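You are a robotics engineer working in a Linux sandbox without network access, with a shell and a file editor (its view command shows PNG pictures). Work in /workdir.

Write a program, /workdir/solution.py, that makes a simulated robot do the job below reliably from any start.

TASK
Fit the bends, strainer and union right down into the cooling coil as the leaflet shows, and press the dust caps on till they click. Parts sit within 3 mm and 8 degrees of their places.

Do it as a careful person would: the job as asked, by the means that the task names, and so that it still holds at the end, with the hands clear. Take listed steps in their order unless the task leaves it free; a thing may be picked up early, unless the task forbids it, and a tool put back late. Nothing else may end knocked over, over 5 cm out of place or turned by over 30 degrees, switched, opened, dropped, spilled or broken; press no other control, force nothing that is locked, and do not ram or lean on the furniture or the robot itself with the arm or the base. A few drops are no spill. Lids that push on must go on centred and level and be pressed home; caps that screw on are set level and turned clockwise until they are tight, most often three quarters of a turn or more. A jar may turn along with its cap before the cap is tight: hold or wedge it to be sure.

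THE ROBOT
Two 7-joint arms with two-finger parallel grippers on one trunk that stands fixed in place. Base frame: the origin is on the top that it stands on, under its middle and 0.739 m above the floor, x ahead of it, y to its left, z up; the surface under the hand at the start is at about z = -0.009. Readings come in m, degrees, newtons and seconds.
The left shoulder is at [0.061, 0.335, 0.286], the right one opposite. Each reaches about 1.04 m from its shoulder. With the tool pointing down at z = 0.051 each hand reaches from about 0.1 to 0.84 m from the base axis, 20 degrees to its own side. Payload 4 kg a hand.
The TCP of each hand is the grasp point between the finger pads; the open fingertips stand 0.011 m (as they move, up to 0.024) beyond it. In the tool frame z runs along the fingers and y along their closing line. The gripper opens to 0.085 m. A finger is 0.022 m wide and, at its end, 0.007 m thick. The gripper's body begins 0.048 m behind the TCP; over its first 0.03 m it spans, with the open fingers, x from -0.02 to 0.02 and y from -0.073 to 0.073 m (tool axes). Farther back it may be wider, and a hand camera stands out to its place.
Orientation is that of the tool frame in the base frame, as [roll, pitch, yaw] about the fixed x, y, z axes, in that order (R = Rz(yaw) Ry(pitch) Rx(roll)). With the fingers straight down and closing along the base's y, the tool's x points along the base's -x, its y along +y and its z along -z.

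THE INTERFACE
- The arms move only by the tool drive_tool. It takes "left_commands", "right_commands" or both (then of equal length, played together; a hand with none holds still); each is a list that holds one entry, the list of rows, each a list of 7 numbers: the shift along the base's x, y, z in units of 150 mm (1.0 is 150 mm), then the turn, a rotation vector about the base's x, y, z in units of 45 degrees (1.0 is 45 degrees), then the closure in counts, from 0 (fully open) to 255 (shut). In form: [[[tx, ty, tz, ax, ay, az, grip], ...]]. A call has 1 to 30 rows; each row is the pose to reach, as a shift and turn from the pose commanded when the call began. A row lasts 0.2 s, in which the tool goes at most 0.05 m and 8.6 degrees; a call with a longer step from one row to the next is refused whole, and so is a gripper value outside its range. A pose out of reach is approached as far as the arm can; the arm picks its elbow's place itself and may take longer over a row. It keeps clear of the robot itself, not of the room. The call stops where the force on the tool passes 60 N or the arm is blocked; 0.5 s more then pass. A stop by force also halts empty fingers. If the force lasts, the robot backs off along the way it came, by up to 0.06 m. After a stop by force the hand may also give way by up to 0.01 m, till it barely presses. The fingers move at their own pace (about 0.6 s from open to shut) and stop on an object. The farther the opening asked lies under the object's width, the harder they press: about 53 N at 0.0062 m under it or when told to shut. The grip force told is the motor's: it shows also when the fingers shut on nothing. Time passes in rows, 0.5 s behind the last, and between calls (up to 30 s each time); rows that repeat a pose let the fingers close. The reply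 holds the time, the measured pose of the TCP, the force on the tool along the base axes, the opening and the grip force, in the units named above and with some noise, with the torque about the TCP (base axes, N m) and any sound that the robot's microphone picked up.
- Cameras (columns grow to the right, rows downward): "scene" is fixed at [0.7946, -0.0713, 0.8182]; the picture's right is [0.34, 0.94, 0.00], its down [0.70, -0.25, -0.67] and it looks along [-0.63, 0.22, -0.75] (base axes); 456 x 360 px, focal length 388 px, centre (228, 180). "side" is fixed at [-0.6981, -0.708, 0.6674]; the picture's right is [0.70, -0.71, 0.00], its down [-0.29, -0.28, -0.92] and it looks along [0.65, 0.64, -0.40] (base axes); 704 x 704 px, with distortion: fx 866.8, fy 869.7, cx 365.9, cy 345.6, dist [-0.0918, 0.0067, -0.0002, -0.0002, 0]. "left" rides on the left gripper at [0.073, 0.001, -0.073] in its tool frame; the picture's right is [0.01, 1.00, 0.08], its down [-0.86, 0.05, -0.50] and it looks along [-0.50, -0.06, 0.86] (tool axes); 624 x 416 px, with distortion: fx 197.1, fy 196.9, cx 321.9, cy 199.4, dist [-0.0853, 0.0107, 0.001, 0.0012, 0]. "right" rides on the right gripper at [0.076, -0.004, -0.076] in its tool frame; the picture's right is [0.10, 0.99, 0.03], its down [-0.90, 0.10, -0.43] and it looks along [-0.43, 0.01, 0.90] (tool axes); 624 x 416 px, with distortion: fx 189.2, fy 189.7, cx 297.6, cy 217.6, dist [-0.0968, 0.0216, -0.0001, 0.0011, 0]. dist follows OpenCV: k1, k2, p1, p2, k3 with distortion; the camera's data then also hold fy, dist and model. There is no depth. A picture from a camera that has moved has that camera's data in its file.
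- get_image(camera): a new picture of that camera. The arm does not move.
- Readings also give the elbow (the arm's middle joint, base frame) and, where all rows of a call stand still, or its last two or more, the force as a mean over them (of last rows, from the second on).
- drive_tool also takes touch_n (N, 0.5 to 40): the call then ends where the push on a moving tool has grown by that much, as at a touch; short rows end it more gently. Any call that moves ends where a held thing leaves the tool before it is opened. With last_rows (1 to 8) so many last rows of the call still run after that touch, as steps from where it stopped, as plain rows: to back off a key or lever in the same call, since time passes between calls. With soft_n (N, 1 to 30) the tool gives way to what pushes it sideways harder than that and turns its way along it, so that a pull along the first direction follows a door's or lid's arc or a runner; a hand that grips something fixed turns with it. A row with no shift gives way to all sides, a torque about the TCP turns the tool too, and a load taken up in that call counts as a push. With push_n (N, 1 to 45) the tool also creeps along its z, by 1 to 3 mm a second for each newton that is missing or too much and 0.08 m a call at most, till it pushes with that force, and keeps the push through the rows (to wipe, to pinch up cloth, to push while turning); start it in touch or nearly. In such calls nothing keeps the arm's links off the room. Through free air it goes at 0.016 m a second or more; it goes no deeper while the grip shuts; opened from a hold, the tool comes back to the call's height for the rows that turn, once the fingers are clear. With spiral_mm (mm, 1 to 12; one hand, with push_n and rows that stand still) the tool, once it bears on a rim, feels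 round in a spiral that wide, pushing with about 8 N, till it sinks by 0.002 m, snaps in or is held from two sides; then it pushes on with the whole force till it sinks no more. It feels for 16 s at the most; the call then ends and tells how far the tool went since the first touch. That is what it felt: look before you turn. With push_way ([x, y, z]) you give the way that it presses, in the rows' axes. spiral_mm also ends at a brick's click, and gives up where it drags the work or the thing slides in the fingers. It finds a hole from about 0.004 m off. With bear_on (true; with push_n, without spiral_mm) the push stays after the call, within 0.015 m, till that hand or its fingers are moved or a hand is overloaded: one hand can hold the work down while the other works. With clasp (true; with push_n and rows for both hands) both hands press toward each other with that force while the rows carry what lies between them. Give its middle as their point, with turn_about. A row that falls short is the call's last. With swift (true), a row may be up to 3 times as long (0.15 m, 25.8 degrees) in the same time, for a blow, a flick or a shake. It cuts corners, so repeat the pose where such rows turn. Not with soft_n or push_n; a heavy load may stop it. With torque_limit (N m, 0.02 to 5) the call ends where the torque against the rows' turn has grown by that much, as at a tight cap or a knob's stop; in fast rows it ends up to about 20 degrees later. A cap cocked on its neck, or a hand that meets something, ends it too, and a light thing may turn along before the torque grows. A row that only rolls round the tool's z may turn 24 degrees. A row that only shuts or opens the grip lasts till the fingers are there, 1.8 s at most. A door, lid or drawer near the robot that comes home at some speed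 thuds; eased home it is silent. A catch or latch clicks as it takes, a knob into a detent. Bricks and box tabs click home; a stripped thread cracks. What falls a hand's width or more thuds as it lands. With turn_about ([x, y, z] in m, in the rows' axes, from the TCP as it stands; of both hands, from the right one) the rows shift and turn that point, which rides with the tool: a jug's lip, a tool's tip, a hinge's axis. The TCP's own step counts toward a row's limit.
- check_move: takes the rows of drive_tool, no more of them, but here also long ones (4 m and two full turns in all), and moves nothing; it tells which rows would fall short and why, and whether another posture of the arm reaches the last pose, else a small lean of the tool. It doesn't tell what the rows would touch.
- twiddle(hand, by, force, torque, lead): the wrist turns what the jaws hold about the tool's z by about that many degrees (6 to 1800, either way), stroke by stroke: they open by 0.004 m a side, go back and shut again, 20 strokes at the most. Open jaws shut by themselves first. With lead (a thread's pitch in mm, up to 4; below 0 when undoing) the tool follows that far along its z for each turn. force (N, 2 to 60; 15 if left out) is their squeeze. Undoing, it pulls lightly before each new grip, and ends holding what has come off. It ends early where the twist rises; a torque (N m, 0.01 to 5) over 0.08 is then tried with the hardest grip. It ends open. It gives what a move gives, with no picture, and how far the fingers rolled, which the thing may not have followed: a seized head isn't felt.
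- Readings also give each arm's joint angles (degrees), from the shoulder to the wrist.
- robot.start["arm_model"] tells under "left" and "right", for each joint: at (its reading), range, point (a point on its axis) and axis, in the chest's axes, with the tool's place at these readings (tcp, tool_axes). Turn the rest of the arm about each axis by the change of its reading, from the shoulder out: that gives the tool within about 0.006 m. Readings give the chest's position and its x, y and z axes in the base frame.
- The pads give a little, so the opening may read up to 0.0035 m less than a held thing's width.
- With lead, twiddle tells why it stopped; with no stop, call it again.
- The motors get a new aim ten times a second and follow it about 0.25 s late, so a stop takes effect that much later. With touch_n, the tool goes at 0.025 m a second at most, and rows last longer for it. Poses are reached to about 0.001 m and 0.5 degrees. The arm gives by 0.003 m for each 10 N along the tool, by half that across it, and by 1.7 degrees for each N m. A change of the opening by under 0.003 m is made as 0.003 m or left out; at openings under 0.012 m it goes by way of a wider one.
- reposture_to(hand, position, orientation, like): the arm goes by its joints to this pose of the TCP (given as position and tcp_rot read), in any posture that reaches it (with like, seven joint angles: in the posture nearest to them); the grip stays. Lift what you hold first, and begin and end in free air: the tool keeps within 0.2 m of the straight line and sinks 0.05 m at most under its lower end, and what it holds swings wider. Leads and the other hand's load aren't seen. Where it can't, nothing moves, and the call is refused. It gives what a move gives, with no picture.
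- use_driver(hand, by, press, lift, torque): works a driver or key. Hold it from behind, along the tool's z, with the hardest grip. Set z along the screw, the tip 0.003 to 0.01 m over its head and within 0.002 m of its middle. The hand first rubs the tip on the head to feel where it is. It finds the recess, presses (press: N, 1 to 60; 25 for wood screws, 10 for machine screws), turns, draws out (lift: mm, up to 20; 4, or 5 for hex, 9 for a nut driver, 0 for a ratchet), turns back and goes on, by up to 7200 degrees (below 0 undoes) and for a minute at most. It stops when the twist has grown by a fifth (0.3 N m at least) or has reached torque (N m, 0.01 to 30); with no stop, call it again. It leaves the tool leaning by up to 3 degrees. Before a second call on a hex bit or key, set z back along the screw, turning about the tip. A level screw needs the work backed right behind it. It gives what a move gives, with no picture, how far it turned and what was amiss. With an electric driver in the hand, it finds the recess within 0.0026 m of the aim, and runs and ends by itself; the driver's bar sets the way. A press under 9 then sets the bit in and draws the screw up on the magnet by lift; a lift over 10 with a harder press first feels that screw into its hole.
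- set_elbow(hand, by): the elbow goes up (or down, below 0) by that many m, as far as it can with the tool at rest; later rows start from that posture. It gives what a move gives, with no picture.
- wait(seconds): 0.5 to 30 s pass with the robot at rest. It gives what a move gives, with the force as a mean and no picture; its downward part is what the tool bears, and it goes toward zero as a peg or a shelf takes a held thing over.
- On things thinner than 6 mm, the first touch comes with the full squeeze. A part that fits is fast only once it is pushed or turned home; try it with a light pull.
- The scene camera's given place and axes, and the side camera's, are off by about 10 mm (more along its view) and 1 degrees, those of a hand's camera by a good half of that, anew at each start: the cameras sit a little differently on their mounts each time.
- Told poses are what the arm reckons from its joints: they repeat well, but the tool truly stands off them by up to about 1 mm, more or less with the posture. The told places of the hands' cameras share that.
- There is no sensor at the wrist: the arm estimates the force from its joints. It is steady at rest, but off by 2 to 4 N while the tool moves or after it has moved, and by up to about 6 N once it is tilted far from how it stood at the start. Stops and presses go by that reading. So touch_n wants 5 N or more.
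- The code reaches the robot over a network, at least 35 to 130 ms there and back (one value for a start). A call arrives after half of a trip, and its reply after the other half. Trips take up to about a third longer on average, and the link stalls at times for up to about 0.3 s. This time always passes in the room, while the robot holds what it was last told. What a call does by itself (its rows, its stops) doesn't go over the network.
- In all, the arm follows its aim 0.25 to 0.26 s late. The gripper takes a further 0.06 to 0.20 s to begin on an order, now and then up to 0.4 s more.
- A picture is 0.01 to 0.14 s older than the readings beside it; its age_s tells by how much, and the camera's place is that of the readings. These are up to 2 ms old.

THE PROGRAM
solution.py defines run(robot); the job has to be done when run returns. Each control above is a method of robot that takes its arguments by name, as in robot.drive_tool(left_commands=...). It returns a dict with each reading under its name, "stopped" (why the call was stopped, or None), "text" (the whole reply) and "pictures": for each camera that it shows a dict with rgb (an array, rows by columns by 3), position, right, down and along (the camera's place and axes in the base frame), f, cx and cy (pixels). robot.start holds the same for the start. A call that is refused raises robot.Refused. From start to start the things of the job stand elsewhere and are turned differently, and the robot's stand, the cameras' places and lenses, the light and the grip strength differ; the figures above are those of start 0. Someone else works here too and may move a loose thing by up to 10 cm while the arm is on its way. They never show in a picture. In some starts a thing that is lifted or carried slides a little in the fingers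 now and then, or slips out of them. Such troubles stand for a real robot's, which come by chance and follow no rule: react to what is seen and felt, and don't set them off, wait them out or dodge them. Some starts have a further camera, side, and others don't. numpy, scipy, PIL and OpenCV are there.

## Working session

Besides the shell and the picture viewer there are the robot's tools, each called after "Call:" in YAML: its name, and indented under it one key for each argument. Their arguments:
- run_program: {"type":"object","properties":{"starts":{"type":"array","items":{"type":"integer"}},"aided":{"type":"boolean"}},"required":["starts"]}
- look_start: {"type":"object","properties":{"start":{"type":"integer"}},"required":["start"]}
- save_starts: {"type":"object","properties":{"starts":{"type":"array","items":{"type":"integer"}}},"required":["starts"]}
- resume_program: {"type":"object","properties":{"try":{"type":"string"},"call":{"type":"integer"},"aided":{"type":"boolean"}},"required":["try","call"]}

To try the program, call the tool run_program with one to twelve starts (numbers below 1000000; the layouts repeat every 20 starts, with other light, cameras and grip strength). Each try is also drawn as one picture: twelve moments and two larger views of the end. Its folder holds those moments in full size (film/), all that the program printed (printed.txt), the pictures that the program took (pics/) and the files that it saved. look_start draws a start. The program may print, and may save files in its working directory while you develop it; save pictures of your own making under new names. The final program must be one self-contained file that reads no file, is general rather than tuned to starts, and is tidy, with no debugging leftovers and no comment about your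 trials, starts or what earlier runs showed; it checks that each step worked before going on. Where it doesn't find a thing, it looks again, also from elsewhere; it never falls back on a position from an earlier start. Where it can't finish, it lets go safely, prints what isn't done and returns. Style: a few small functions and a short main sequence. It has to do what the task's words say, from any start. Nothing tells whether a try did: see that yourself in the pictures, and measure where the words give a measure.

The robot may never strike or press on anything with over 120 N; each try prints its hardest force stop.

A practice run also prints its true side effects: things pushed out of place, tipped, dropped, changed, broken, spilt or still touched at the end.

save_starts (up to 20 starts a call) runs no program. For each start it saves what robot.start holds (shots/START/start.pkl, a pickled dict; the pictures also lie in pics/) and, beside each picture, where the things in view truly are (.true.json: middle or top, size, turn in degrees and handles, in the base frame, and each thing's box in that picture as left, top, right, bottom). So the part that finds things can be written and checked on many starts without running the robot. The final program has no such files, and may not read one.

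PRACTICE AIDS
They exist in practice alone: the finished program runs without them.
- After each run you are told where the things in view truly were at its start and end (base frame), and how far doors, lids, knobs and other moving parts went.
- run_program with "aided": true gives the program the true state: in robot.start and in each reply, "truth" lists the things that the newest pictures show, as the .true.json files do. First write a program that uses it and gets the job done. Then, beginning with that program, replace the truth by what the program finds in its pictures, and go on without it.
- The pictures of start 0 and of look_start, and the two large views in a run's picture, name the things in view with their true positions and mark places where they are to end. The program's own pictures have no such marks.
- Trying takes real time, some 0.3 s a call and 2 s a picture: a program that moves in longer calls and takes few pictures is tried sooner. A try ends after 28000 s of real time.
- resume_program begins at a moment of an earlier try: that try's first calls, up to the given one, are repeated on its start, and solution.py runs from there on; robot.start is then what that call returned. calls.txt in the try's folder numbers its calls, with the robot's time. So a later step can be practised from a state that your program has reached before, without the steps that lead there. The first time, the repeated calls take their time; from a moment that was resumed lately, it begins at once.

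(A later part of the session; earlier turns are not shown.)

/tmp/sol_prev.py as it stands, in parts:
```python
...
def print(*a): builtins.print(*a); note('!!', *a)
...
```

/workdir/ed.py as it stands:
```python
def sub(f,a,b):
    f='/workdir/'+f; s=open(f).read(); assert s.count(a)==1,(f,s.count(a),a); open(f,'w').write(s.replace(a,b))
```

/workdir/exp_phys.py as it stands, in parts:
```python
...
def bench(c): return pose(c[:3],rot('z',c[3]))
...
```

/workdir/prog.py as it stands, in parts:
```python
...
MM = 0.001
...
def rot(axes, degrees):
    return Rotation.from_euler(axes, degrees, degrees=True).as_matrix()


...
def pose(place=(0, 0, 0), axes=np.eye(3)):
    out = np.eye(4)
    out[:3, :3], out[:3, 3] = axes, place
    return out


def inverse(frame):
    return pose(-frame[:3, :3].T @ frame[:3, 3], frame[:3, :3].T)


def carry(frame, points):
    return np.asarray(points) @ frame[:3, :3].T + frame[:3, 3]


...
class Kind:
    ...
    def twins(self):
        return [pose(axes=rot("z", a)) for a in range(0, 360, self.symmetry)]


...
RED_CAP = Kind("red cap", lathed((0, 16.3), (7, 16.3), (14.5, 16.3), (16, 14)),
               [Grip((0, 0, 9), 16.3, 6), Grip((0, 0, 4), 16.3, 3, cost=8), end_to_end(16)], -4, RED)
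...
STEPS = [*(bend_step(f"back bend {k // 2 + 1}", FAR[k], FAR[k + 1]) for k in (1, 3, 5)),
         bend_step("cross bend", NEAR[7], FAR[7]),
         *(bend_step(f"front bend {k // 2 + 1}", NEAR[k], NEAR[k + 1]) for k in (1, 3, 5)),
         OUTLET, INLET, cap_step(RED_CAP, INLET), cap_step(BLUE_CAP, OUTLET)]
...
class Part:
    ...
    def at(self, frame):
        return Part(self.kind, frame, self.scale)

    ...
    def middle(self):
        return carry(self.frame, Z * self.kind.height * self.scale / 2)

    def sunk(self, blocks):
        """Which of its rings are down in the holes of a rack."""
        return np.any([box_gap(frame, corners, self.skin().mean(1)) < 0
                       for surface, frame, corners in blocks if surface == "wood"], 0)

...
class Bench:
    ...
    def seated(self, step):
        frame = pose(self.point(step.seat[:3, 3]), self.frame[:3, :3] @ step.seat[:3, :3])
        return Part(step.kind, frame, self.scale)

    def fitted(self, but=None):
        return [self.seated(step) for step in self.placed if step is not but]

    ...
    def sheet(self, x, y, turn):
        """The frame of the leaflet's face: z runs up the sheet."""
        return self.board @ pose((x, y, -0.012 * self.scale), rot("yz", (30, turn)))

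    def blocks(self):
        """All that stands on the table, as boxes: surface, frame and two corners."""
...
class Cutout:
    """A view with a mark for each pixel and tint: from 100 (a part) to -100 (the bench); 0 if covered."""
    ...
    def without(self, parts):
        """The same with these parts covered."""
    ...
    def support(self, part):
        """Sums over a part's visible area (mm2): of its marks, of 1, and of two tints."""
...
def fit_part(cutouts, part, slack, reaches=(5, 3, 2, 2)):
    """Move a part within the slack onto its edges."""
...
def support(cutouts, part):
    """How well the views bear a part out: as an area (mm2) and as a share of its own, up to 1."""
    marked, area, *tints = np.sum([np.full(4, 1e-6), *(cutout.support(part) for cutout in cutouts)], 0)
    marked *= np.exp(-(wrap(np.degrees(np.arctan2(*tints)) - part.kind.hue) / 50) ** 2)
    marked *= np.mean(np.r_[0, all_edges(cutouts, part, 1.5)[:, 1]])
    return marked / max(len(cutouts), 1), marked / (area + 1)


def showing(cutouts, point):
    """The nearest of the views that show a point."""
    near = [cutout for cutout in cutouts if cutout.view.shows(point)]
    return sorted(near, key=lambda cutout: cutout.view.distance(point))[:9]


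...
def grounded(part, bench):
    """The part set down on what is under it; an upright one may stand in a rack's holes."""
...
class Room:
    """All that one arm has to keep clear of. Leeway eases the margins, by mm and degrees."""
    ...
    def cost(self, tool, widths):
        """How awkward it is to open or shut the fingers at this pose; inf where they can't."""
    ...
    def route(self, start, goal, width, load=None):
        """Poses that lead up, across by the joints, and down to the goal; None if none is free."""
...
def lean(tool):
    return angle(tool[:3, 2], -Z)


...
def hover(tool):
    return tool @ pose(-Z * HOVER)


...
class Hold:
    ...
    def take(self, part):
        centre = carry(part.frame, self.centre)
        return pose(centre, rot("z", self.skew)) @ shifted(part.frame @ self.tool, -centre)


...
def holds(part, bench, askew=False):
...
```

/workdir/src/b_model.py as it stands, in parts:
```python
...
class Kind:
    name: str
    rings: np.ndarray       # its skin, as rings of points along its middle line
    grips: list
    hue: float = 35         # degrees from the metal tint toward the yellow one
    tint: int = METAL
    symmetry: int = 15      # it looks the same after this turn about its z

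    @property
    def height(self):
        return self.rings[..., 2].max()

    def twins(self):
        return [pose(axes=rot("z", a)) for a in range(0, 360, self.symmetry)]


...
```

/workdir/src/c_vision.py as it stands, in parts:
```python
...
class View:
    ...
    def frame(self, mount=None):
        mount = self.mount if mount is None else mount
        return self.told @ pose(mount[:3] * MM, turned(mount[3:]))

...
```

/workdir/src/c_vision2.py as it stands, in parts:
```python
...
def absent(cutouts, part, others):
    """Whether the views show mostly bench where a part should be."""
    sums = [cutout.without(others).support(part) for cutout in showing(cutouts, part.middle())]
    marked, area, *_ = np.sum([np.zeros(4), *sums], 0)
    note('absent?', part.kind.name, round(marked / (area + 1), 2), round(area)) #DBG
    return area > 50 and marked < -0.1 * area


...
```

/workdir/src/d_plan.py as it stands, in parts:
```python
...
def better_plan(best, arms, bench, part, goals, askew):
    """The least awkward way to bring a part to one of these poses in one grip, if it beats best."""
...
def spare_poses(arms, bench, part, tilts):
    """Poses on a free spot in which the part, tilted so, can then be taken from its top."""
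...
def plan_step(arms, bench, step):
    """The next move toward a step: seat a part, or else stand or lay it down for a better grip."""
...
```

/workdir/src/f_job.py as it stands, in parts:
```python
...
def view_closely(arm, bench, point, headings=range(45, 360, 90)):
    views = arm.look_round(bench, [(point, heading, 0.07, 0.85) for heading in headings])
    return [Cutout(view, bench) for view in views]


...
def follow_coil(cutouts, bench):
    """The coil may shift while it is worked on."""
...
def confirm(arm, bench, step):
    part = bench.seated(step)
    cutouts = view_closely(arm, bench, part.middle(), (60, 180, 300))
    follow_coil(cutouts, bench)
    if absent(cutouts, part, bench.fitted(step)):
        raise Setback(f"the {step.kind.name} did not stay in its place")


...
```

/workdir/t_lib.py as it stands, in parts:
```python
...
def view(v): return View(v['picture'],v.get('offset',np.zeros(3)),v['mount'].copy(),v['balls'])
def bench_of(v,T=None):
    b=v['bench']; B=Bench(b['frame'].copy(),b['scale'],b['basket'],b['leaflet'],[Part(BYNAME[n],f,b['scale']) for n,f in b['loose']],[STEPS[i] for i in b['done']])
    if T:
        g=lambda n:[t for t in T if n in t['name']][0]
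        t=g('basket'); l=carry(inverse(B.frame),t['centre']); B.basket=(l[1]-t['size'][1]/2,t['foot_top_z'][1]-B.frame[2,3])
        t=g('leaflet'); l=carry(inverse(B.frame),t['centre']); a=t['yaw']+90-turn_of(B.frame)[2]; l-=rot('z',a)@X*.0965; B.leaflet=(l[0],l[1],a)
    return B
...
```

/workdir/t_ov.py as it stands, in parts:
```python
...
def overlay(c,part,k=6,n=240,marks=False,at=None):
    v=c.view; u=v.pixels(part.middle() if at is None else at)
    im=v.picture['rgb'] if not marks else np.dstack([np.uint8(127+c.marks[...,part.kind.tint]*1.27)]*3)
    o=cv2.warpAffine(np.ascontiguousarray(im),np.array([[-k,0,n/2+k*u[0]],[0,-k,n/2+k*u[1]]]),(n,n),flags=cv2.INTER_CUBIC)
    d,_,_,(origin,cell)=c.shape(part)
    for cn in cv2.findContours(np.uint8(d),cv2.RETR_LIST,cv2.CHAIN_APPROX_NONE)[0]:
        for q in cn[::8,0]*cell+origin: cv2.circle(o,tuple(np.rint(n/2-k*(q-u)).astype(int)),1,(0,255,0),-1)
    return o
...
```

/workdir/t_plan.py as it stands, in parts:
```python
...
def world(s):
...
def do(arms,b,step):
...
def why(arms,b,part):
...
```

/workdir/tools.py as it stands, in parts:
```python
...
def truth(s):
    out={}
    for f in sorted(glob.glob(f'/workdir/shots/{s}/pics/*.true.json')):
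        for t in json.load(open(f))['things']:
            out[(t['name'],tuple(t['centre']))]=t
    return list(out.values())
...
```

```bash
cd /workdir && sed -n '372,392p' runs/021_start201/out.txt | cut -c1-200; grep FOUND runs/021_start201/out.txt | tail -1; sed -n '318,328p' runs/021_start217/out.txt | cut -c1-200;  grep -n 'absent' runs/021_start*/out.txt | grep cap | awk '$(NF-1)<0.4' | cut -c1-100; cat src/d_plan.py
```

```text
  #325 812.7 l pipe_up.bring.set_down.let_go.set_fingers.drive.command [394.8 -16.5  63.2] f [0.2 0.5 2. ] w 0.0179 q [ 44  49   1  80  -4  66 -11] ["left joints allow a turn about the tool's z of: [2
  #326 814.1 l pipe_up.bring.set_down.let_go.move.drive.command [405.9 -23.2 111.8] f [-1.5  1.3  0.2] w 0.0179 q [ 44  46   1  75  -4  73 -12] ["left joints allow a turn about the tool's z of: [230.0
PLAN front bend 3 left final cost 22.3 lean 60 30 [ 0.3904 -0.0142  0.0121] tilt 90 w 0.0415 c 9.0 0 0.5s
  #327 816.4 l pipe_up.bring.examine.view_closely.look_round.set_fingers.drive.command [406.  -23.3 111.3] f [-1.5  1.3  0.1] w 0.0848 q [ 44  46   1  75  -4  73 -12] ["left joints allow a turn about 
  #328 820.9 l pipe_up.bring.examine.view_closely.look_round.look_at.travel.swing.command [420.7  16.  100.3] f [-1.1  1.5  2.3] w 0.0848 q [ 42  36   2  97  -2  47 -84] 
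  #329 822.0 l pipe_up.bring.examine.view_closely.look_round.look_at.travel.move.drive.command [420.8  16.9  82.2] f [-0.5  0.5  1.8] w 0.0848 q [ 42  38   2  98  -2  44 -84] ["left joints allow a tur
  #330 picture 80 pipe_up.bring.examine.view_closely.look_round.look_at
  #331 823.1 l pipe_up.bring.examine.view_closely.look_round.look_at.travel.move.drive.command [421.2  16.8 100.2] f [-0.1  0.8  1.6] w 0.0848 q [ 42  36   2  97  -2  47 -84] ["left joints allow a tur
  #332 828.1 l pipe_up.bring.examine.view_closely.look_round.look_at.travel.swing.command [421.2 -44.9  99.9] f [-1.1  2.1  0. ] w 0.0848 q [44 41 -2 88  1 52 -2] 
  #333 829.1 l pipe_up.bring.examine.view_closely.look_round.look_at.travel.move.drive.command [420.6 -44.9  82.4] f [-2.8  0.8  0.7] w 0.0848 q [45 42 -2 89  1 49 -2] ["left joints allow a turn about
  #334 picture 81 pipe_up.bring.examine.view_closely.look_round.look_at
  #335 830.7 l pipe_up.bring.examine.view_closely.look_round.look_at.travel.move.drive.command [420.7 -44.8 179.9] f [-0.4  0.7  3.1] w 0.0848 q [45 35 -1 82  0 63 -1] ["left joints allow a turn about
  #336 835.5 l pipe_up.bring.examine.view_closely.look_round.look_at.travel.swing.command [317.3 -86.9 179.9] f [-0.5  2.2  1.2] w 0.0848 q [59 31  1 89  0 60 77] 
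  #337 836.5 l pipe_up.bring.examine.view_closely.look_round.look_at.travel.move.drive.command [317.  -87.1 152.1] f [0.2 1.  2.6] w 0.0848 q [58 33  0 91  0 56 77] ["left joints allow a turn about th
  #338 picture 82 pipe_up.bring.examine.view_closely.look_round.look_at
  #339 837.8 l pipe_up.bring.examine.view_closely.look_round.look_at.travel.move.drive.command [316.9 -87.1 160. ] f [-0.2  0.8  1.5] w 0.0848 q [58 32  0 90  0 57 77] ["left joints allow a turn about
  #340 842.3 l pipe_up.bring.examine.view_closely.look_round.look_at.travel.swing.command [258.7  46.9 202.3] f [-0.9 -0.7  0.3] w 0.0848 q [ 55  12   0 114   0  54 151] 
  #341 picture 83 pipe_up.bring.examine.view_closely.look_round.look_at
examine bend 4 [-5.5 -1.8  5.5] 75 -0.01
SETBACK the bend has been moved pipe_up.bring
!! front bend 3: the bend has been moved; looking again
FOUND 5 of 5 in 18 union [ 313 -343   19] t0 0.66; blue cap [ 199 -245   14] t0 0.87; red cap [ 232 -213   14] t0 0.74; bend [393   2  12] t90 0.70; strainer [ 302 -213   34] t0 0.54
  #276 718.4 r pipe_up.bring.insert.let_go.set_fingers.drive.command [243.8 197.5 142.4] f [-0.3 -0.2  1.9] w 0.0237 q [  66   42   -8   76    6   63 -127] ["right joints allow a turn about the tool's
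  #277 719.8 r pipe_up.bring.insert.let_go.move.drive.command [243.8 197.2 192.3] f [0.  0.1 0.5] w 0.0237 q [  66   40   -8   71    6   70 -127] ["right joints allow a turn about the tool's z of: [90
  #278 721.7 r pipe_up.bring.confirm.view_closely.look_round.set_fingers.drive.command [243.9 197.1 192.1] f [0.1 0.  0.5] w 0.0852 q [  66   40   -8   71    6   70 -127] ["right joints allow a turn a
  #279 725.6 r pipe_up.bring.confirm.view_closely.look_round.look_at.travel.swing.command [286.6 197.8 188.5] f [-1.  -0.2  1.9] w 0.0852 q [ 67  41   0  68   0  71 -67] 
  #280 picture 63 pipe_up.bring.confirm.view_closely.look_round.look_at
  #281 732.3 r pipe_up.bring.confirm.view_closely.look_round.look_at.travel.swing.command [222.5 234.9 188.7] f [ 0.3 -0.9  1.7] w 0.0852 q [74 43 -1 64  1 73 45] 
  #282 picture 64 pipe_up.bring.confirm.view_closely.look_round.look_at
  #283 738.3 r pipe_up.bring.confirm.view_closely.look_round.look_at.travel.swing.command [210.8 170.  189.3] f [-0.7  0.1  0.2] w 0.0852 q [ 71  34  -4  81   2  64 145] 
  #284 picture 65 pipe_up.bring.confirm.view_closely.look_round.look_at
absent? strainer 0.83 1064
SETBACK no red cap can be gripped pipe_up.bring.plan_step.plan_step
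runs/021_start201/out.txt:789:absent? red cap 0.27 289
runs/021_start205/out.txt:567:absent? red cap 0.28 122
runs/021_start205/out.txt:648:absent? red cap 0.14 134
runs/021_start205/out.txt:778:absent? blue cap 0.36 268
runs/021_start205/out.txt:814:absent? red cap 0.1 135
runs/021_start205/out.txt:815:absent? blue cap 0.26 383
runs/021_start206/out.txt:469:absent? red cap 0.3 117
runs/021_start210/out.txt:409:absent? red cap 0.18 149
runs/021_start210/out.txt:481:absent? blue cap 0.19 251
runs/021_start210/out.txt:519:absent? red cap 0.07 182
runs/021_start210/out.txt:520:absent? blue cap 0.22 465
runs/021_start213/out.txt:500:absent? blue cap 0.3 345
runs/021_start215/out.txt:410:absent? red cap 0.25 105
runs/021_start215/out.txt:485:absent? blue cap -0.05 184
runs/021_start215/out.txt:507:absent? red cap 0.32 225
runs/021_start215/out.txt:508:absent? blue cap 0.24 387
runs/021_start217/out.txt:471:absent? red cap 0.11 135
runs/021_start217/out.txt:582:absent? red cap -0.1 219
runs/021_start217/out.txt:583:absent? blue cap 0.19 363

# ---------------------------------------------------------------- planning

HOVER, STAND_OFF = 0.05, 0.014
SPARE_SPOTS = [(0.11, y, 0) for y in (0, -0.1, 0.1, -0.2, -0.28)] + [
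    (-0.06, -0.22, 0), (0.02, -0.41, -0.012), (0.12, -0.41, -0.012)]


class Room:
    """All that one arm has to keep clear of. Leeway eases the margins, by mm and degrees."""

    def __init__(self, arm, bench, without=None, leeway=0):
        self.arm, self.leeway, self.costs = arm, leeway, {}
        self.frame, self.blocks = bench.frame, bench.blocks()
        things = [STAND, arm.other.parked_balls(), bench.cups(),
                  *(part.balls() for part in bench.others(without))]
        self.balls, self.middle = np.vstack(things), bench.point((0.05, 0, 0))
        self.firsts = np.cumsum([0] + [len(thing) for thing in things[:-1]])

    def gaps(self, balls):
        """The gap between these balls and each obstacle."""
        centres, radii = balls[:, :3], balls[:, 3]
        boxes = [(box_gap(frame, corners, centres) - radii).min() for _, frame, corners in self.blocks]
        rest = (cdist(centres, self.balls[:, :3]) - radii[:, None]).min(0) - self.balls[:, 3]
        return np.r_[boxes, np.minimum.reduceat(rest, self.firsts)]

    def arm_gaps(self, tool, width, load=None):
        joints = posture(self.arm.side, tool, self.leeway)
        if joints is None:
            return np.array([-1.0])
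        _, elbow, wrist, _ = skeleton(self.arm.side, joints)
        hand = np.vstack([self.arm.hand(width)] + ([load.balls()] if load else []))
        return self.gaps(np.vstack([rod(elbow, wrist, 0.05), balls_at(tool, hand)])) + self.leeway * MM

    def cost(self, tool, widths):
        """How awkward it is to open or shut the fingers at this pose; inf where they can't."""
        key = (np.r_[tool.ravel(), widths].round(4) + 0.0).tobytes()
        if key not in self.costs:
            self.costs[key] = np.inf
            gaps = np.inf
            for at, width in ((tool, widths[0]), (tool, widths[1]), (hover(tool), widths[1])):
                gaps = np.minimum(gaps, self.arm_gaps(at, width))
                if gaps.min() < 0.8 * MM:
                    return np.inf
            failures = sum(likeness(tool, old) for old in self.arm.failed)
            self.costs[key] = (3 * np.exp(-gaps / (4 * MM)).sum() + (lean(tool) / 30) ** 2
                               + (tool[2, 1] / 0.15) ** 2 + 9 * failures)
        return self.costs[key]

    def round_coil(self, way, berth):
        """A way bent so that it runs beside the coil: what falls between the sockets is hard to get out."""
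        x, y, _ = carry(inverse(self.frame), [at[:3, 3] for at in way]).T
        side = -1 if (x[abs(y) < 0.17] < -0.06).any() else 1
        limits = [side * x[end] + 2 * abs(y - y[end]) for end in (0, -1)] + [2 * (0.21 - abs(y))]
        shifts = (np.min(limits, 0).clip(max=berth) - side * x).clip(0)
        return [shifted(at, side * shift * self.frame[:3, 0]) for at, shift in zip(way, shifts)]

    def is_free(self, way, margin, width, load=None):
        between = (at for ends in zip(way, way[1:]) for at in line(*ends, max(margin, 0.012))[:-1])
        return all(self.arm_gaps(at, width, load).min() > margin for at in chain(way[::-1], between))

    def route(self, start, goal, width, load=None):
        """Poses that lead up, across by the joints, and down to the goal; None if none is free."""
        side = self.arm.side
        margin, berths = (0.016, (0.085, 0)) if load else (0.025, (0,))
        ways = sorted(product(np.arange(0.1, 0.42, 0.02), berths), key=lambda way: way[0] - 0.6 * way[1])
        for inward, (height, berth) in product((0, 0.03, 0.06), ways):
            top_a, top_b = (shifted(end, Z * max(height - end[2, 3], 0)
                                    + unit((self.middle - end[:3, 3]) * (1, 1, 0)) * inward)
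                            for end in (start, goal))
            a, b = posture(side, top_a), posture(side, top_b)
            if a is None or b is None:
                continue
            across = [skeleton(side, q)[3] for q in np.linspace(a, b, int(abs(b - a).max() / 6) + 3)]
            across = self.round_coil(across, berth) if berth else across
            if (self.is_free(across, margin, width, load) and self.is_free([start, top_a], -MM, width)
                    and self.is_free([top_b, goal], -MM, width)):
                return across
        return None


def lean(tool):
    return angle(tool[:3, 2], -Z)


def likeness(a, b):
    return np.exp(-(length(turn_of(a @ inverse(b))) / 14) ** 2 - (length((a - b)[:3, 3]) / 0.015) ** 2)


def hover(tool):
    return tool @ pose(-Z * HOVER)


@dataclass
class Hold:
    """A way to hold a part: the tool's pose and the pads' place in the part's frame, the width
    held, and how far askew the fingers come down."""
    cost: float
    tool: np.ndarray
    centre: np.ndarray
    width: float
    skew: float

    def take(self, part):
        centre = carry(part.frame, self.centre)
        return pose(centre, rot("z", self.skew)) @ shifted(part.frame @ self.tool, -centre)


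@dataclass
class Plan:
    """How to take a part and where to bring it."""
    cost: float
    arm: object = None
    part: Part = None
    hold: Hold = None
    opening: float = 0
    goal: np.ndarray = None
    seats: bool = False


def holds(part, bench, askew=False):
    ways, twins, turns_freely = [], part.kind.twins(), part.sunk(bench.blocks()).sum() < 3
    for grip in part.kind.grips:
        skews = [20, -20, 40, -40] if askew and grip.play else [grip.skew]
        centre, width = np.multiply(grip.centre, MM * part.scale), grip.width * MM * part.scale
        depths = (0, 0, grip.overlap), (2, 0, 4.5), (3, grip.play, 3.5), (3, -grip.play, 3.5), (9, 0, 2)
        for slant, (extra, aside, overlap) in product(grip.leans, depths):
            axes = grip.axes @ rot("y", slant)
            tool = pose(centre + axes @ (aside * MM, 0, overlap * MM * part.scale - fingertip(width)), axes)
            ways += [Hold(grip.cost + extra + (skew / 25) ** 2, twin @ tool, carry(twin, centre), width, skew)
                     for twin, skew in product(twins, skews) if turns_freely or not skew]
    return sorted(ways, key=lambda hold: hold.cost)


def better_plan(best, arms, bench, part, goals, askew):
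    """The least awkward way to bring a part to one of these poses in one grip, if it beats best."""
    for hold, room in product(holds(part, bench, askew), [Room(arm, bench, part) for arm in arms]):
        arm, take, width = room.arm, hold.take(part), hold.width
        cost = hold.cost + 0.7 * arm.parked
        if lean(take) > 66 or cost + (lean(take) / 30) ** 2 >= best.cost:
            continue
        _, sideways, upward = (goals[:, 2, :3] @ hold.tool[:3, :3]).T
        suitable = goals[(upward < -0.4) & (abs(sideways) < 0.6)]
        if not len(suitable):
            continue
        needed = width + abs(hold.skew) * 0.6 * MM
        taking, opening = min((room.cost(take, (width, needed + play)) + extra, needed + play)
                              for play, extra in ((14 * MM, 0), (6 * MM, 2)))
        if cost + taking >= best.cost:
            continue
        for goal in suitable:
            put = goal @ hold.tool
            total = cost + taking + room.cost(put, (width, width + 6 * MM))
            if total < best.cost:
                total += abs(posture(arm.side, put) - posture(arm.side, take)).max() / 120
            if (total < best.cost - 0.2 and room.route(take, put, width, part.at(inverse(hold.tool)))
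                    and room.route(arm.tool, hover(take), opening)):
                best = Plan(total, arm, part, hold, opening, goal)
    return best


def spare_poses(arms, bench, part, tilts):
    """Poses on a free spot in which the part, tilted so, can then be taken from its top."""
    rooms, goals = [Room(arm, bench, part) for arm in arms], []
    for spot in bench.point(SPARE_SPOTS):
        free = rooms[0].gaps(rod(spot + Z * 0.035, spot + Z * 0.05, 0.03, 2)).min() > 0
        if free and length(spot - part.middle()) > 0.04:
            for tilt, turn in product(tilts, range(0, 360, 30)):
                laid = part.at(pose(axes=rot("yz", (tilt, turn))))
                goals.append(shifted(laid.frame, spot - np.r_[laid.middle()[:2], laid.skin()[..., 2].min()]))
    if 90 not in tilts:
        return goals
    aslant = [hold for hold in holds(part, bench) if 44 < lean(hold.tool) < 46]
    goals = [goal for goal in goals if any(
        room.cost(goal @ hold.tool, (hold.width, hold.width + 0.02)) < np.inf
        for hold, room in product(aslant, rooms) if goal[2, :3] @ hold.tool[:3, 2] < -0.7)]
    return [shifted(goal @ twin, Z * 5 * MM) for goal, twin in product(goals, part.kind.twins()[::2])]


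def plan_step(arms, bench, step):
    """The next move toward a step: seat a part, or else stand or lay it down for a better grip."""
    parts = [part for part in bench.loose if part.kind is step.kind]
    seats = [bench.seated(step).frame @ twin for twin in step.kind.twins()]
    plan = Plan(cost=60)
    for tilts, askew in ([], False), ([0], False), ([90, -90], False), ([90, -90], True), ([180], False):
        for part in parts:
            goals = spare_poses(arms, bench, part, tilts) if tilts else seats
            plan = better_plan(plan, arms, bench, part, np.reshape(goals, (-1, 4, 4)), askew)
        if plan.arm:
            plan.seats = not tilts
            return plan
    raise Setback(f"no {step.kind.name} " + ("can be gripped" if parts else "is to be seen"))
```

```bash
cd /workdir && cat > t_capseat.py <<'E'
from t_ov import *
prog.note=lambda *a:None
ims=[]
for s,k in ((217,9),(215,10)):
    V=log(21,s)['views']; V=[v for v in V if 'check_coil' in v['who']][-6:]
    b=bench_of(V[-1]); C=[Cutout(view(v),b) for v in V]; p=b.seated(STEPS[k]); f0=b.frame.copy()
    follow_coil(C,b); print((b.frame-f0)[:3,3]/MM); C=[Cutout(view(v),b).without(b.fitted(STEPS[k])) for v in V]; p=b.seated(STEPS[k])
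    print([c.support(p)[:2].round() for c in C])
    q=fit_part(C,p,(3,3,3,0,0,0)); print((q.middle()-p.middle())/MM)
    ims+=[overlay(c,p,5,200) for c in C]+[overlay(c,p,5,200,True) for c in C]
    del V
sheet(ims,6,'v/a.png')
E
python3 t_capseat.py
```

```text
[0. 0. 0.]
[array([2., 3.]), array([13., 59.]), array([ 2., 11.]), array([-16.,  51.]), array([ 9., 29.]), array([-29.,  66.])]
[-1.093  -1.8094  0.9347]
[ 0.  0. -0.]
[array([101., 107.]), array([11., 22.]), array([ 7., 32.]), array([-4., 91.]), array([-12.,  96.]), array([-10.,  39.])]
[-0.0151  0.1493  0.5516]
```

View /workdir/v/a.png

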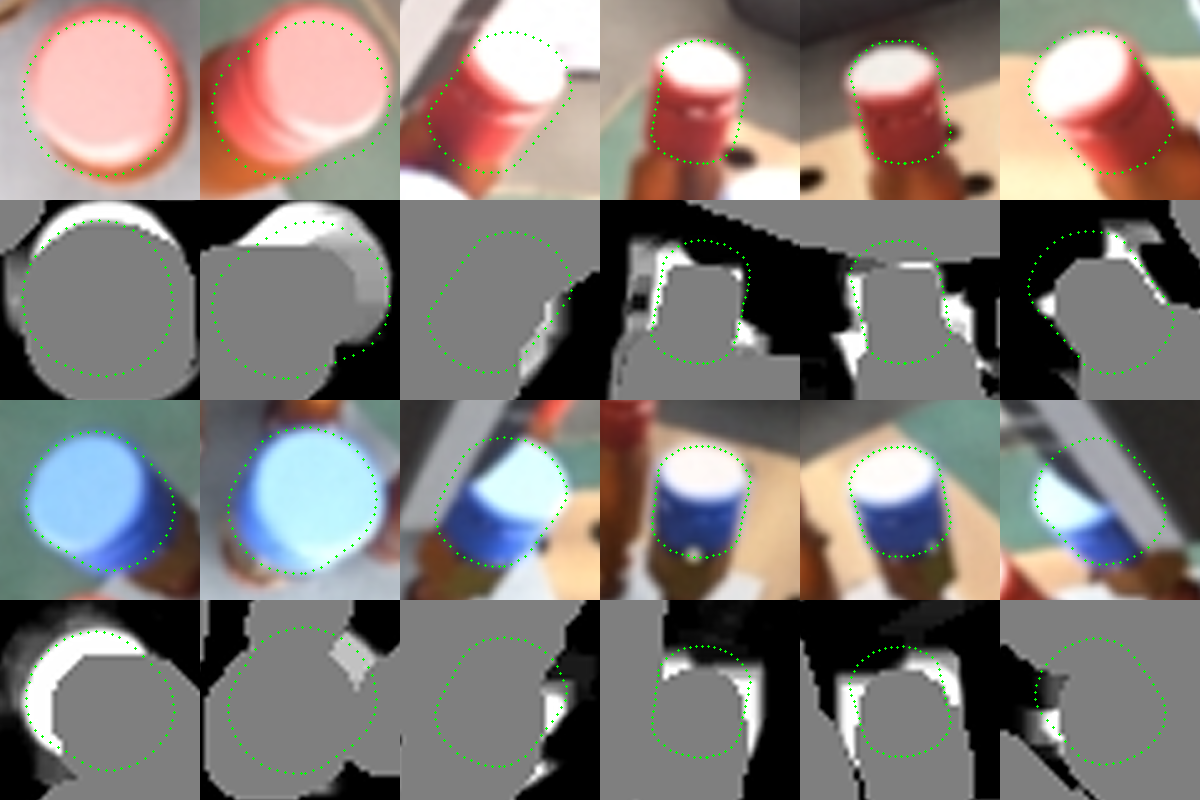

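```bash
cd /workdir && cat > t_capseat.py <<'E'
from t_ov import *
prog.note=lambda *a:None
from itertools import groupby
for r,s in [(21,x) for x in (201,205,206,210,213,215,217)]+[(20,x) for x in (106,108,113,118,102,103)]+[(19,x) for x in (22,25,28,31,33,35,38)]:
    V=log(r,s)['views']; row={}
    for who,G in groupby(V,lambda v:(v['who'],len(v['bench']['done']) if v['bench'] else 0)):
        G=list(G)
        if not any(w in who[0] for w in ('confirm','check_coil','follow_fitting')) or who[1]<9: continue
        b=bench_of(G[-1]); C=[Cutout(view(v),b) for v in G]
        for k in (9,10):
            st=STEPS[k]
            if st.fitting not in b.placed: continue
            p=b.seated(st); oth=[b.seated(q) for q in b.placed if q not in (st,st.fitting)]
            S=np.sum([np.zeros(4)]+[c.without(oth).support(p) for c in showing(C,p.middle())],0)
            row.setdefault((st.name,st in b.placed),[]).append('%.2f'%(S[0]/(S[1]+1)))
    print(s,*['%s%s %s |'%(k[0][0],'+' if k[1] else '-',' '.join(v)) for k,v in sorted(row.items())],flush=True); del V
E
timeout 560 python3 t_capseat.py; cat /tmp/b.txt
```

```text
201 b- -0.99 -0.99 -0.99 -0.99 | b+ 0.70 0.75 | r- -0.97 -0.98 | r+ 0.72 0.76 0.75 0.77 |
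205 b- -0.99 -0.99 -0.98 -0.99 -0.99 -0.99 -0.98 -0.98 | b+ 0.72 0.73 | r- -0.37 -0.26 -0.11 -0.34 | r+ 0.80 0.74 0.76 0.75 0.67 0.75 |
206 b- -0.99 -1.00 -0.99 | b+ 0.77 0.82 | r- -0.99 | r+ 0.73 0.74 0.81 0.83 |
210 b- -0.98 -0.99 -0.99 -0.99 | b+ 0.57 0.62 | r- -0.80 -0.90 | r+ 0.63 0.70 0.61 0.65 |
213 b- -0.99 -0.99 -0.98 -0.98 | b+ 0.80 0.73 | r- -0.95 -0.74 | r+ 0.85 0.79 0.79 0.84 |
215 b- -0.99 -0.99 -0.99 -0.99 | b+ 0.55 0.69 | r- -0.70 -0.76 | r+ 0.78 0.77 0.77 0.79 |
217 b- -0.99 -0.97 -0.99 -0.96 -0.95 | b+ 0.68 0.60 | r- -0.78 -0.63 -0.70 | r+ 0.70 0.73 0.60 0.60 |
106 b- -0.99 -0.99 -0.99 -0.99 -0.99 -0.99 -0.99 -0.99 | b+ 0.80 0.71 | r- -0.36 -0.27 -0.27 | r+ 0.84 0.80 0.84 0.78 0.80 0.69 0.79 |
108 b- -0.99 -1.00 -0.99 -0.99 | b+ 0.78 0.80 | r- -0.90 -0.89 | r+ 0.79 0.76 0.76 0.89 |
113 b- -0.99 -0.99 -0.99 -0.99 -0.99 -0.98 -0.99 | b+ 0.82 0.76 | r- -0.51 -0.27 | r+ 0.62 0.66 0.73 0.73 0.64 0.62 0.74 |
118 b- -0.97 -0.99 -0.98 -0.97 | b+ 0.77 0.73 | r- -0.96 -0.95 | r+ 0.78 0.73 0.70 0.78 |
102 b- -0.96 -0.99 -0.97 -0.97 | b+ 0.82 0.78 | r- -0.66 -0.69 | r+ 0.79 0.75 0.81 0.81 |
103 b- -0.99 -0.99 -0.99 -0.99 | b+ 0.81 0.85 | r- -0.77 -0.79 | r+ 0.91 0.87 0.83 0.87 |
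22 b- -0.99 -0.99 -0.99 -0.99 -0.99 -0.99 -0.99 -0.99 -0.99 -0.99 | r- -0.27 -0.29 -0.06 -0.15 -0.14 -0.14 -0.17 -0.13 -0.15 -0.13 |
25 b- -0.99 -0.99 -0.99 -1.00 -1.00 -0.99 -0.99 -0.99 -1.00 -0.99 -0.99 -1.00 | r- -0.95 -0.96 -0.91 -0.91 -0.92 -0.96 -0.91 -0.91 -0.91 -0.91 -0.92 -0.91 |
28 b- -0.99 -0.99 -0.99 -0.98 -0.97 -0.98 -0.98 -0.98 -0.97 -0.98 -0.98 | r- -0.91 -0.97 -0.96 -0.90 -0.90 -0.90 -0.89 -0.89 -0.89 -0.89 -0.88 |
31 b- -0.90 -0.98 -0.97 -0.92 -0.87 -0.92 -0.88 -0.92 -0.94 | r- -0.96 -0.87 -0.81 -0.92 -0.93 -0.94 -0.93 -0.93 -0.94 |
33
35 b- -1.00 -0.99 -0.99 -0.99 -0.99 -0.99 -0.99 -0.99 -0.99 -0.99 -0.99 -0.99 -0.99 -0.99 | r- -0.58 -0.89 -0.82 -0.71 | r+ 0.84 0.84 0.85 0.92 0.92 0.91 0.92 0.92 0.92 0.92 |
38 b- -0.99 -0.99 -0.99 -0.99 -0.99 -1.00 -0.99 -0.99 -0.99 -0.99 -0.99 | r- -0.28 -0.18 0.11 0.14 -0.05 -0.04 -0.07 -0.06 -0.05 -0.07 -0.05 |
   105.pkl True True 0 1 [-0.53 -0.23 -0.22 -0.28 80.   80.    0.17  0.2 ] [ -1.7  -1.1 -28.   -0.3   0.5  -0.1] 19s
```

```bash
cd /workdir && cat runs/0{19,20,21}_*/out.txt | grep -E '^absent\? (bend|union|strainer)' | awk '$NF>50{printf "%s %.1f\n",$2,$(NF-1)}' | sort -k1,1 -k2,2n | uniq -c | awk '{printf "%s:%s x%s  ",$2,$3,$1} END{print ""}'; grep -n 'absent\|fitted(' src/*.py | cut -c1-170
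```

```text
bend:-0.8 x6  bend:-0.7 x4  bend:-0.6 x6  bend:-0.5 x4  bend:-0.4 x2  bend:-0.3 x9  bend:-0.2 x7  bend:-0.1 x5  bend:-0.0 x9  bend:0.0 x12  bend:0.1 x20  bend:0.2 x19  bend:0.3 x10  bend:0.4 x11  bend:0.5 x17  bend:0.6 x25  bend:0.7 x63  bend:0.8 x372  bend:0.9 x787  bend:1.0 x14  strainer:-0.6 x1  strainer:0.5 x1  strainer:0.6 x2  strainer:0.7 x9  strainer:0.8 x68  strainer:0.9 x41  strainer:1.0 x2  union:-0.5 x2  union:-0.4 x1  union:-0.3 x1  union:-0.1 x1  union:0.2 x1  union:0.5 x1  union:0.6 x2  union:0.7 x16  union:0.8 x57  union:0.9 x59  
src/b_model.py:177:    def fitted(self, but=None):
src/b_model.py:181:        return [other for other in self.loose if other is not part] + self.fitted()
src/c_vision.py:152:    covers, same = [part.balls() for part in bench.fitted()], [bench] * len(views)
src/c_vision2.py:169:def absent(cutouts, part, others):
src/c_vision2.py:173:    note('absent?', part.kind.name, round(marked / (area + 1), 2), round(area)) #DBG
src/c_vision2.py:280:    cutouts = [cutout.without(bench.fitted()) for cutout in cutouts]
src/f_job.py:119:        bend, own = bench.seated(step), [cutout.without(bench.fitted(step)) for cutout in cutouts]
src/f_job.py:130:    bench.placed = [step for step in bench.placed if not absent(cutouts, bench.seated(step), bench.fitted(step))]
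src/f_job.py:140:    cutouts = [cutout.without(bench.fitted(step)) for cutout in view_closely(arm, bench, fitting.middle())]
src/f_job.py:158:    if absent([Cutout(arm.look(), bench)], part, bench.others(part)):
src/f_job.py:243:    if absent(cutouts, part, bench.fitted(step)):
```

```bash
cd /workdir && python3 - <<'E'
from ed import sub
sub('src/b_model.py','''    def fitted(self, but=None):
        return [self.seated(step) for step in self.placed if step is not but]''','''    def fitted(self, *but):
        return [self.seated(step) for step in self.placed if step not in but]''')
f='src/c_vision2.py'
sub(f,'''def absent(cutouts, part, others):
    """Whether the views show mostly bench where a part should be."""''','''def absent(cutouts, part, others, least=-0.1):
    """Whether the views show too much bench where a part should be."""''')
sub(f,'''    return area > 50 and marked < -0.1 * area
''','''    return area > 50 and marked < least * area


def in_place(cutouts, bench, step):
    return not absent(cutouts, bench.seated(step), bench.fitted(step, step.fitting), 0.3)
''')
f='src/f_job.py'
sub(f,'''if not absent(cutouts, bench.seated(step), bench.fitted(step))]''','''if in_place(cutouts, bench, step)]''')
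sub(f,'''    part = bench.seated(step)
    cutouts = view_closely(arm, bench, part.middle(), (60, 180, 300))
    follow_coil(cutouts, bench)
    if absent(cutouts, part, bench.fitted(step)):''','''    cutouts = view_closely(arm, bench, bench.seated(step).middle(), (60, 180, 300))
    follow_coil(cutouts, bench)
    if not in_place(cutouts, bench, step):''')
E
python3 build.py dev.py; cat runs/021_*/out.txt | grep -E '^absent\? (bend|union|strainer)' | awk '$NF>50 && $(NF-1)<0.7' | tr '\n' ';'; cat t_plan.py; cat t_drop.py | head -40
```

```text
1599 lines
absent? bend 0.68 526;absent? bend 0.58 528;absent? bend 0.65 525;absent? bend 0.57 574;absent? bend 0.69 577;absent? bend 0.67 575;absent? bend 0.56 575;absent? bend 0.61 575;absent? bend 0.66 577;absent? bend 0.66 527;absent? bend 0.66 505;absent? bend 0.67 504;absent? bend 0.58 504;absent? bend 0.57 501;absent? bend 0.51 506;absent? bend 0.57 501;absent? bend 0.61 527;absent? union 0.67 1075;absent? bend 0.65 496;absent? bend 0.64 1792;from t_lib import *
class R: pass
def world(s):
    T=truth(s); r=R(); r.start=start(s); g=lambda n:[t for t in T if n in t['name']]
    if glob.glob(f'v/bench{s}.pkl'): b=bench_of(pickle.load(open(f'v/bench{s}.pkl','rb')))
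    else:
        c=g('small cool')[0]; k=g('job board')[0]['size'][0]/.68
        b=bench_of(dict(bench=dict(frame=pose([*c['centre'][:2],c['foot_top_z'][0]],rot('z',c['yaw']+90)),scale=k,basket=0,leaflet=0,loose=[],done=[])),T)
        for n,kind in KIND.items():
            for t in g(n):
                A=rot('z',t['yaw']+90)@rot('y',90 if t['tilt']>60 else 0)
                b.loose.append(grounded(Part(kind,pose(np.array(t['centre'])-A[:,2]*kind.height*k/2,A),k),b))
    for p in b.loose:
        if p.kind.tint and (s not in (6,10) or p.kind is BLUE_CAP): p.frame=grounded(p.moved(0,p.frame[:3,:3].T),b).frame
    arms=Arm(r,'right'),Arm(r,'left'); arms[0].other,arms[1].other=arms[::-1]
    for a in arms: a.tool=a.rest; a.joints=posture(a.side,a.tool); a.parked=True
    return arms,b
def do(arms,b,step):
    out=[]
    for _ in range(4):
        try: p=plan_step(arms,b,step)
        except Setback as e: return out+['FAIL%s'%[((q.middle()*1e3).round().tolist(),round(angle(q.frame[:3,2],Z))) for q in b.loose if q.kind is step.kind]]
        out.append('%s%s%.0f/%.0f,%.0f'%(p.arm.name[0],'' if p.seats else '*',p.cost,lean(p.hold.take(p.part)),lean(p.goal@p.hold.tool))+('' if p.cost<8 else ' w%.0f g%.1f'%(p.hold.width*1e3,1e3*Room(p.arm,b,p.part).arm_gaps(p.hold.take(p.part),p.opening).min())))
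        p.arm.parked=False; p.arm.other.parked=True; b.loose.remove(p.part)
        if p.seats: b.placed.append(step); return out
        b.loose.append(p.part.at(p.goal))
    return out+['FAILLOOP']
def why(arms,b,part):
    from collections import Counter
    names=[s for s,_,_ in b.blocks()]; names[-6:]='label','plate','plate','basket','shirt','leaflet'; names+=['STAND','other','cups']+['part']*20
    for a in arms:
        room=Room(a,b,part); best=[]
        for h in holds(part,b):
            t=h.take(part); c,w=h.cost,h.width
            if lean(t)>66: continue
            G=[room.arm_gaps(x,ww) for x,ww in ((t,w),(t,w+.006),(hover(t),w+.006))]
            if min(map(len,G))>1: g=np.min(G,0); best.append((round(float(g.min())*1e3,1),names[g.argmin()],round(lean(t)),round(w*1e3),c))
        print('  ',a.name,sorted(best)[::-1][:5])
if __name__=='__main__':
  for s in map(int,sys.argv[1:]) if sys.argv[1:] else range(20):
    arms,b=world(s); out=[]; t0=time.time()
    for step in STEPS:
        o=do(arms,b,step); out+=[x for x in o if 'FAIL' in x or '*' in x or not x.endswith('/0,0')]
        if 'FAIL' in o[-1]: why(arms,b,[q for q in b.loose if q.kind is step.kind][0])
    print(s,'%.0fs'%(time.time()-t0),' '.join(out),flush=True)
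from t_plan import *
rng=np.random.default_rng(int(sys.argv[1])); n=0; bad=0; t0=time.time(); tot=0
while n<int(sys.argv[2]):
    s=int(rng.integers(20)); arms,b=world(s); k=int(rng.choice([3,6,6,7,8,9,10])); b.placed=STEPS[:k]; step=STEPS[k]
    b.loose=[p for p in b.loose if p.kind is not BEND and p.kind is not step.kind and p.kind in b.wanted()]
    xy=rng.uniform((-.13,-.3),(.16,.3)); tilt=rng.choice([0,90,90,90]+[180]*(k>8))
    p=grounded(Part(step.kind,pose(b.point([*xy,0.15]),rot('yz',(tilt,rng.uniform(0,360)))),b.scale),b)
    if Room(arms[0],b).gaps(p.balls()+(0,0,.012,0)).min()<0 or p.middle()[2]>.06: continue
    if abs(xy[0])<.075 and abs(xy[1])<.17 and p.skin()[...,2].min()>b.frame[2,3]+.01: continue
    b.loose.append(p); n+=1; o=do(arms,b,step); tot+=len(o)
    if 'FAIL' in o[-1]: bad+=1; print(s,step.name,xy.round(3),tilt,(b.frame[:3,:3].T@p.frame[:3,2]).round(1),' '.join(o),flush=True)
print('bad',bad,'of',n,'moves',tot,'%.0fs'%(time.time()-t0))
```

```bash
cd /workdir && cat > t_post.py <<'E'
from t_plan import *
prog.note=lambda *a:None
arms,b=world(17); b.placed=STEPS[:9]; b.loose=[]
for y in (0,-.02,-.036,-.06,-.09):
    row=[]
    for x in (.08,.09,.1,.107,.115,.125,.14):
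        p=grounded(Part(RED_CAP,pose((x,y,0.0),rot('z',7)),b.scale),b); b.loose=[p]; b.placed=STEPS[:9]
        o=do(arms,b,STEPS[9]); row.append(' '.join(q.split(' ')[0][:4] if 'FAIL' in q else q.split(' ')[0] for q in o))
    print(y,' | '.join(row),flush=True)
p=grounded(Part(RED_CAP,pose((.1,-.036,0.0),rot('z',7)),b.scale),b); b.loose=[p]; why(arms,b,p)
E
timeout 570 python3 t_post.py; cat /tmp/b.txt; python3 - <<'E'
from tools import *
for s in range(20): print(s,[(t['name'][:4],[round(c*1000) for c in t['centre'][:2]]) for t in truth(s) if np.hypot(*t['centre'][:2])<.21 and any(k in t['name'] for k in ('dust','bend','union','strainer'))],end='; ')
E
```

```text
0 FAIL | l17/45,45 | l19/30,30 | l11/30,30 | FAIL | FAIL | l8/0,0
-0.02 l*19/45,45 l4/0,0 | l15/45,45 | l9/30,30 | l12/30,30 | FAIL | FAIL | l8/0,0
-0.036 l16/30,30 | l9/30,30 | l9/30,30 | l11/30,30 | FAIL | FAIL | l6/0,0
-0.06 l8/30,30 | l8/30,30 | l8/15,15 | l8/15,15 | FAIL | l7/0,0 | l5/0,0
-0.09 l6/15,15 | l5/0,0 | l7/0,0 | l8/15,15 | FAIL | l5/0,0 | l5/0,0
   right [(3.8, 'table', 30, 15, 3.0), (1.2, 'table', 30, 15, 9.0), (-0.1, 'steel', 30, 15, 3.0), (-0.8, 'table', 30, 15, 2.0), (-0.9, 'table', 30, 15, 11.0)]
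   left [(3.8, 'table', 30, 15, 3.0), (3.8, 'table', 30, 15, 3.0), (3.8, 'table', 30, 15, 3.0), (3.8, 'table', 30, 15, 3.0), (3.0, 'wood', 30, 15, 3.0)]
   105.pkl True True 0 1 [-0.53 -0.23 -0.22 -0.28 80.   80.    0.17  0.2 ] [ -1.7  -1.1 -28.   -0.3   0.5  -0.1] 19s
   14.pkl True True 0 1 [-0.8   0.31 -0.4  -0.22 80.   80.    0.21  0.21] [  0.7  10.9 -12.8  -0.1  -0.2  -1. ] 20s
   203.pkl True True 0 0 [ 0.11 -1.03 -0.   -0.3  78.   80.    0.11  0.18] [  1.9   4.9 -17.8  -0.3   0.4   1.4] 17s
   205.pkl True True 0 0 [-0.28  1.59  0.02  0.06 80.   80.    0.14  0.18] [ 2.9 -3.6 26.4 -0.2 -0.1  1.1] 18s
   215.pkl True True 1 1 [-0.95  1.44 -0.28  0.18 80.   80.    0.12  0.18] [-7.3 19.1 -1.4 -0.   1.5  0.6] 19s
0 [('red ', [100, -148])]; 1 []; 2 [('copp', [167, 112])]; 3 []; 4 []; 5 []; 6 [('copp', [139, 142])]; 7 []; 8 []; 9 []; 10 []; 11 []; 12 []; 13 []; 14 []; 15 [('copp', [161, 87])]; 16 []; 17 [('red ', [107, -37])]; 18 []; 19 [('red ', [197, -14])]; 
```

```bash
cd /workdir && cat > t_post2.py <<'E'
from t_plan import *
prog.note=lambda *a:None
arms,b=world(17); b.placed=STEPS[:9]; b.loose=[]
for x,y in ((.107,-.036),(.109,-.036),(.115,-.09),(.115,-.036)):
    p=grounded(Part(RED_CAP,pose((x,y,0.0),rot('z',7)),b.scale),b); b.loose=[p]
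    print(x,y,(carry(inverse(b.frame),p.frame[:3,3])/MM/b.scale).round(1),p.sunk(b.blocks())); why(arms,b,p)
    room=Room(arms[1],b,p)
    for h in holds(p,b):
        t=h.take(p)
        if lean(t)<66 and room.cost(t,(h.width,h.width+.006))<np.inf:
            print('   ',round(lean(t)),h.cost,bool(room.route(arms[1].tool,hover(t),h.width+.006)),[bool(room.route(t,b.seated(STEPS[9]).frame@tw@h.tool,h.width,p.at(inverse(h.tool)))) for tw in RED_CAP.twins()[::6]])
E
timeout 500 python3 t_post2.py | cut -c1-220 | head -60; tail -3 /tmp/b.txt
```

```text
0.107 -0.036 [-129.5 -147.8  -12. ] [False False False False]
   right [(3.5, 'wood', 30, 15, 3.0), (-0.9, 'table', 30, 15, 11.0), (-2.5, 'wood', 30, 15, 0.0), (-2.7, 'wood', 30, 15, 9.0), (-3.2, 'wood', 30, 15, 2.0)]
   left [(3.5, 'wood', 30, 15, 3.0), (1.2, 'wood', 30, 15, 3.0), (0.1, 'STAND', 30, 15, 3.0), (-0.4, 'wood', 30, 15, 3.0), (-0.9, 'table', 30, 15, 11.0)]
    30 3.0 True [True, True, False, True]
    30 3.0 True [True, True, False, True]
0.109 -0.036 [-127.4 -147.5  -12. ] [False False False False]
   right [(1.9, 'wood', 30, 15, 3.0), (-0.9, 'table', 30, 15, 11.0), (-3.2, 'wood', 30, 15, 9.0), (-3.7, 'STAND', 15, 15, 9.0), (-4.5, 'wood', 30, 15, 2.0)]
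   left [(1.9, 'wood', 30, 15, 3.0), (0.2, 'wood', 30, 15, 3.0), (-0.9, 'table', 30, 15, 11.0), (-1.9, 'wood', 30, 15, 3.0), (-2.4, 'wood', 30, 15, 11.0)]
    30 3.0 True [True, True, False, True]
0.115 -0.09 [-114.2 -204.8  -12. ] [False  True False False]
   right [(-4.6, 'STAND', 15, 15, 9.0), (-4.7, 'wood', 15, 15, 11.0), (-4.7, 'wood', 15, 15, 3.0), (-4.7, 'wood', 15, 15, 3.0), (-4.8, 'wood', 30, 15, 3.0)]
   left [(-4.4, 'wood', 15, 15, 3.0), (-4.4, 'wood', 15, 15, 3.0), (-4.6, 'wood', 0, 15, 11.0), (-4.6, 'wood', 0, 15, 11.0), (-4.6, 'wood', 0, 15, 3.0)]
0.115 -0.036 [-120.9 -146.8  -12. ] [False False False False]
   right [(-2.2, 'wood', 30, 15, 3.0), (-4.6, 'wood', 30, 15, 11.0), (-4.9, 'wood', 15, 15, 11.0), (-4.9, 'wood', 15, 15, 3.0), (-5.6, 'wood', 30, 15, 11.0)]
   left [(-2.2, 'wood', 30, 15, 3.0), (-2.3, 'STAND', 30, 15, 3.0), (-4.6, 'wood', 30, 15, 11.0), (-4.9, 'wood', 15, 15, 11.0), (-4.9, 'wood', 15, 15, 3.0)]
   215.pkl True True 1 1 [-0.95  1.44 -0.28  0.18 80.   80.    0.12  0.18] [-7.3 19.1 -1.4 -0.   1.5  0.6] 19s
   5.pkl True True 0 0 [-1.15  1.22  0.16  0.2  80.   80.    0.11  0.14] [ 0.9  4.8 17.5 -0.3 -0.9  1.1] 18s
med|.| [ 0.32  0.31  0.18  0.23 80.   80.    0.12  0.16] rms [0.54 0.65 0.27 0.29] min n 75.0 max res 0.27
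```

```bash
cd /workdir && python3 - <<'E'
from ed import sub
sub('src/b_model.py','symmetry: int = 15 ','symmetry: int = 10 ')
f='src/d_plan.py'
sub(f,'def better_plan(best, arms, bench, part, goals, askew):','def better_plan(best, rooms, bench, part, goals, askew):')
sub(f,'product(holds(part, bench, askew), [Room(arm, bench, part) for arm in arms]):','product(holds(part, bench, askew), rooms):')
sub(f,'def spare_poses(arms, bench, part, tilts):','def spare_poses(rooms, bench, part, tilts):')
sub(f,'    rooms, goals = [Room(arm, bench, part) for arm in arms], []\n','    goals = []\n')
sub(f,'''    for tilts, askew in ([], False), ([0], False), ([90, -90], False), ([90, -90], True), ([180], False):
        for part in parts:
            goals = spare_poses(arms, bench, part, tilts) if tilts else seats
            plan = better_plan(plan, arms, bench, part, np.reshape(goals, (-1, 4, 4)), askew)
''','''    moves = ([], False), ([0], False), ([90, -90], False), ([90, -90], True), ([180], False)
    for leeway, (tilts, askew) in product((0, 2), moves):
        for part in parts:
            rooms = [Room(arm, bench, part, leeway) for arm in arms]
            goals = spare_poses(rooms, bench, part, tilts) if tilts else seats
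            plan = better_plan(plan, rooms, bench, part, np.reshape(goals, (-1, 4, 4)), askew)
''')
E
python3 build.py dev.py
export OMP_NUM_THREADS=1; (timeout 560 python3 t_plan.py 17 1 3 6 10 15 > /tmp/a.txt 2>&1 & timeout 560 python3 mock.py 17 3 > /tmp/b.txt 2>&1; wait); cat /tmp/a.txt; tail -5 /tmp/b.txt | cut -c1-200
```

```text
1601 lines
17 27s r2/15,15 r*16/15,15 w41 g1.6 l20/60,30 w41 g7.5 l12/30,30 w15 g1.2
1 31s r*12/0,0 w42 g5.2 r*17/45,45 w42 g7.9 r3/15,15 r*18/15,15 w37 g4.0 r*19/45,45 w42 g7.9 r2/15,15
3 21s r5/12,30
6 25s r2/15,15 r*12/0,0 w12 g2.3 r*18/30,60 w42 g4.0 l14/30,60 w15 g2.9
10 16s r14/30,60 w16 g4.0 l8/0,0 w23 g6.7
15 19s 
back bend 3: the part slipped out of the fingers; looking again
All parts are fitted.
17 calls 484 misses [0, 0, 0, 0, 0, 0, 0, 0, 0, 0, 0]
```

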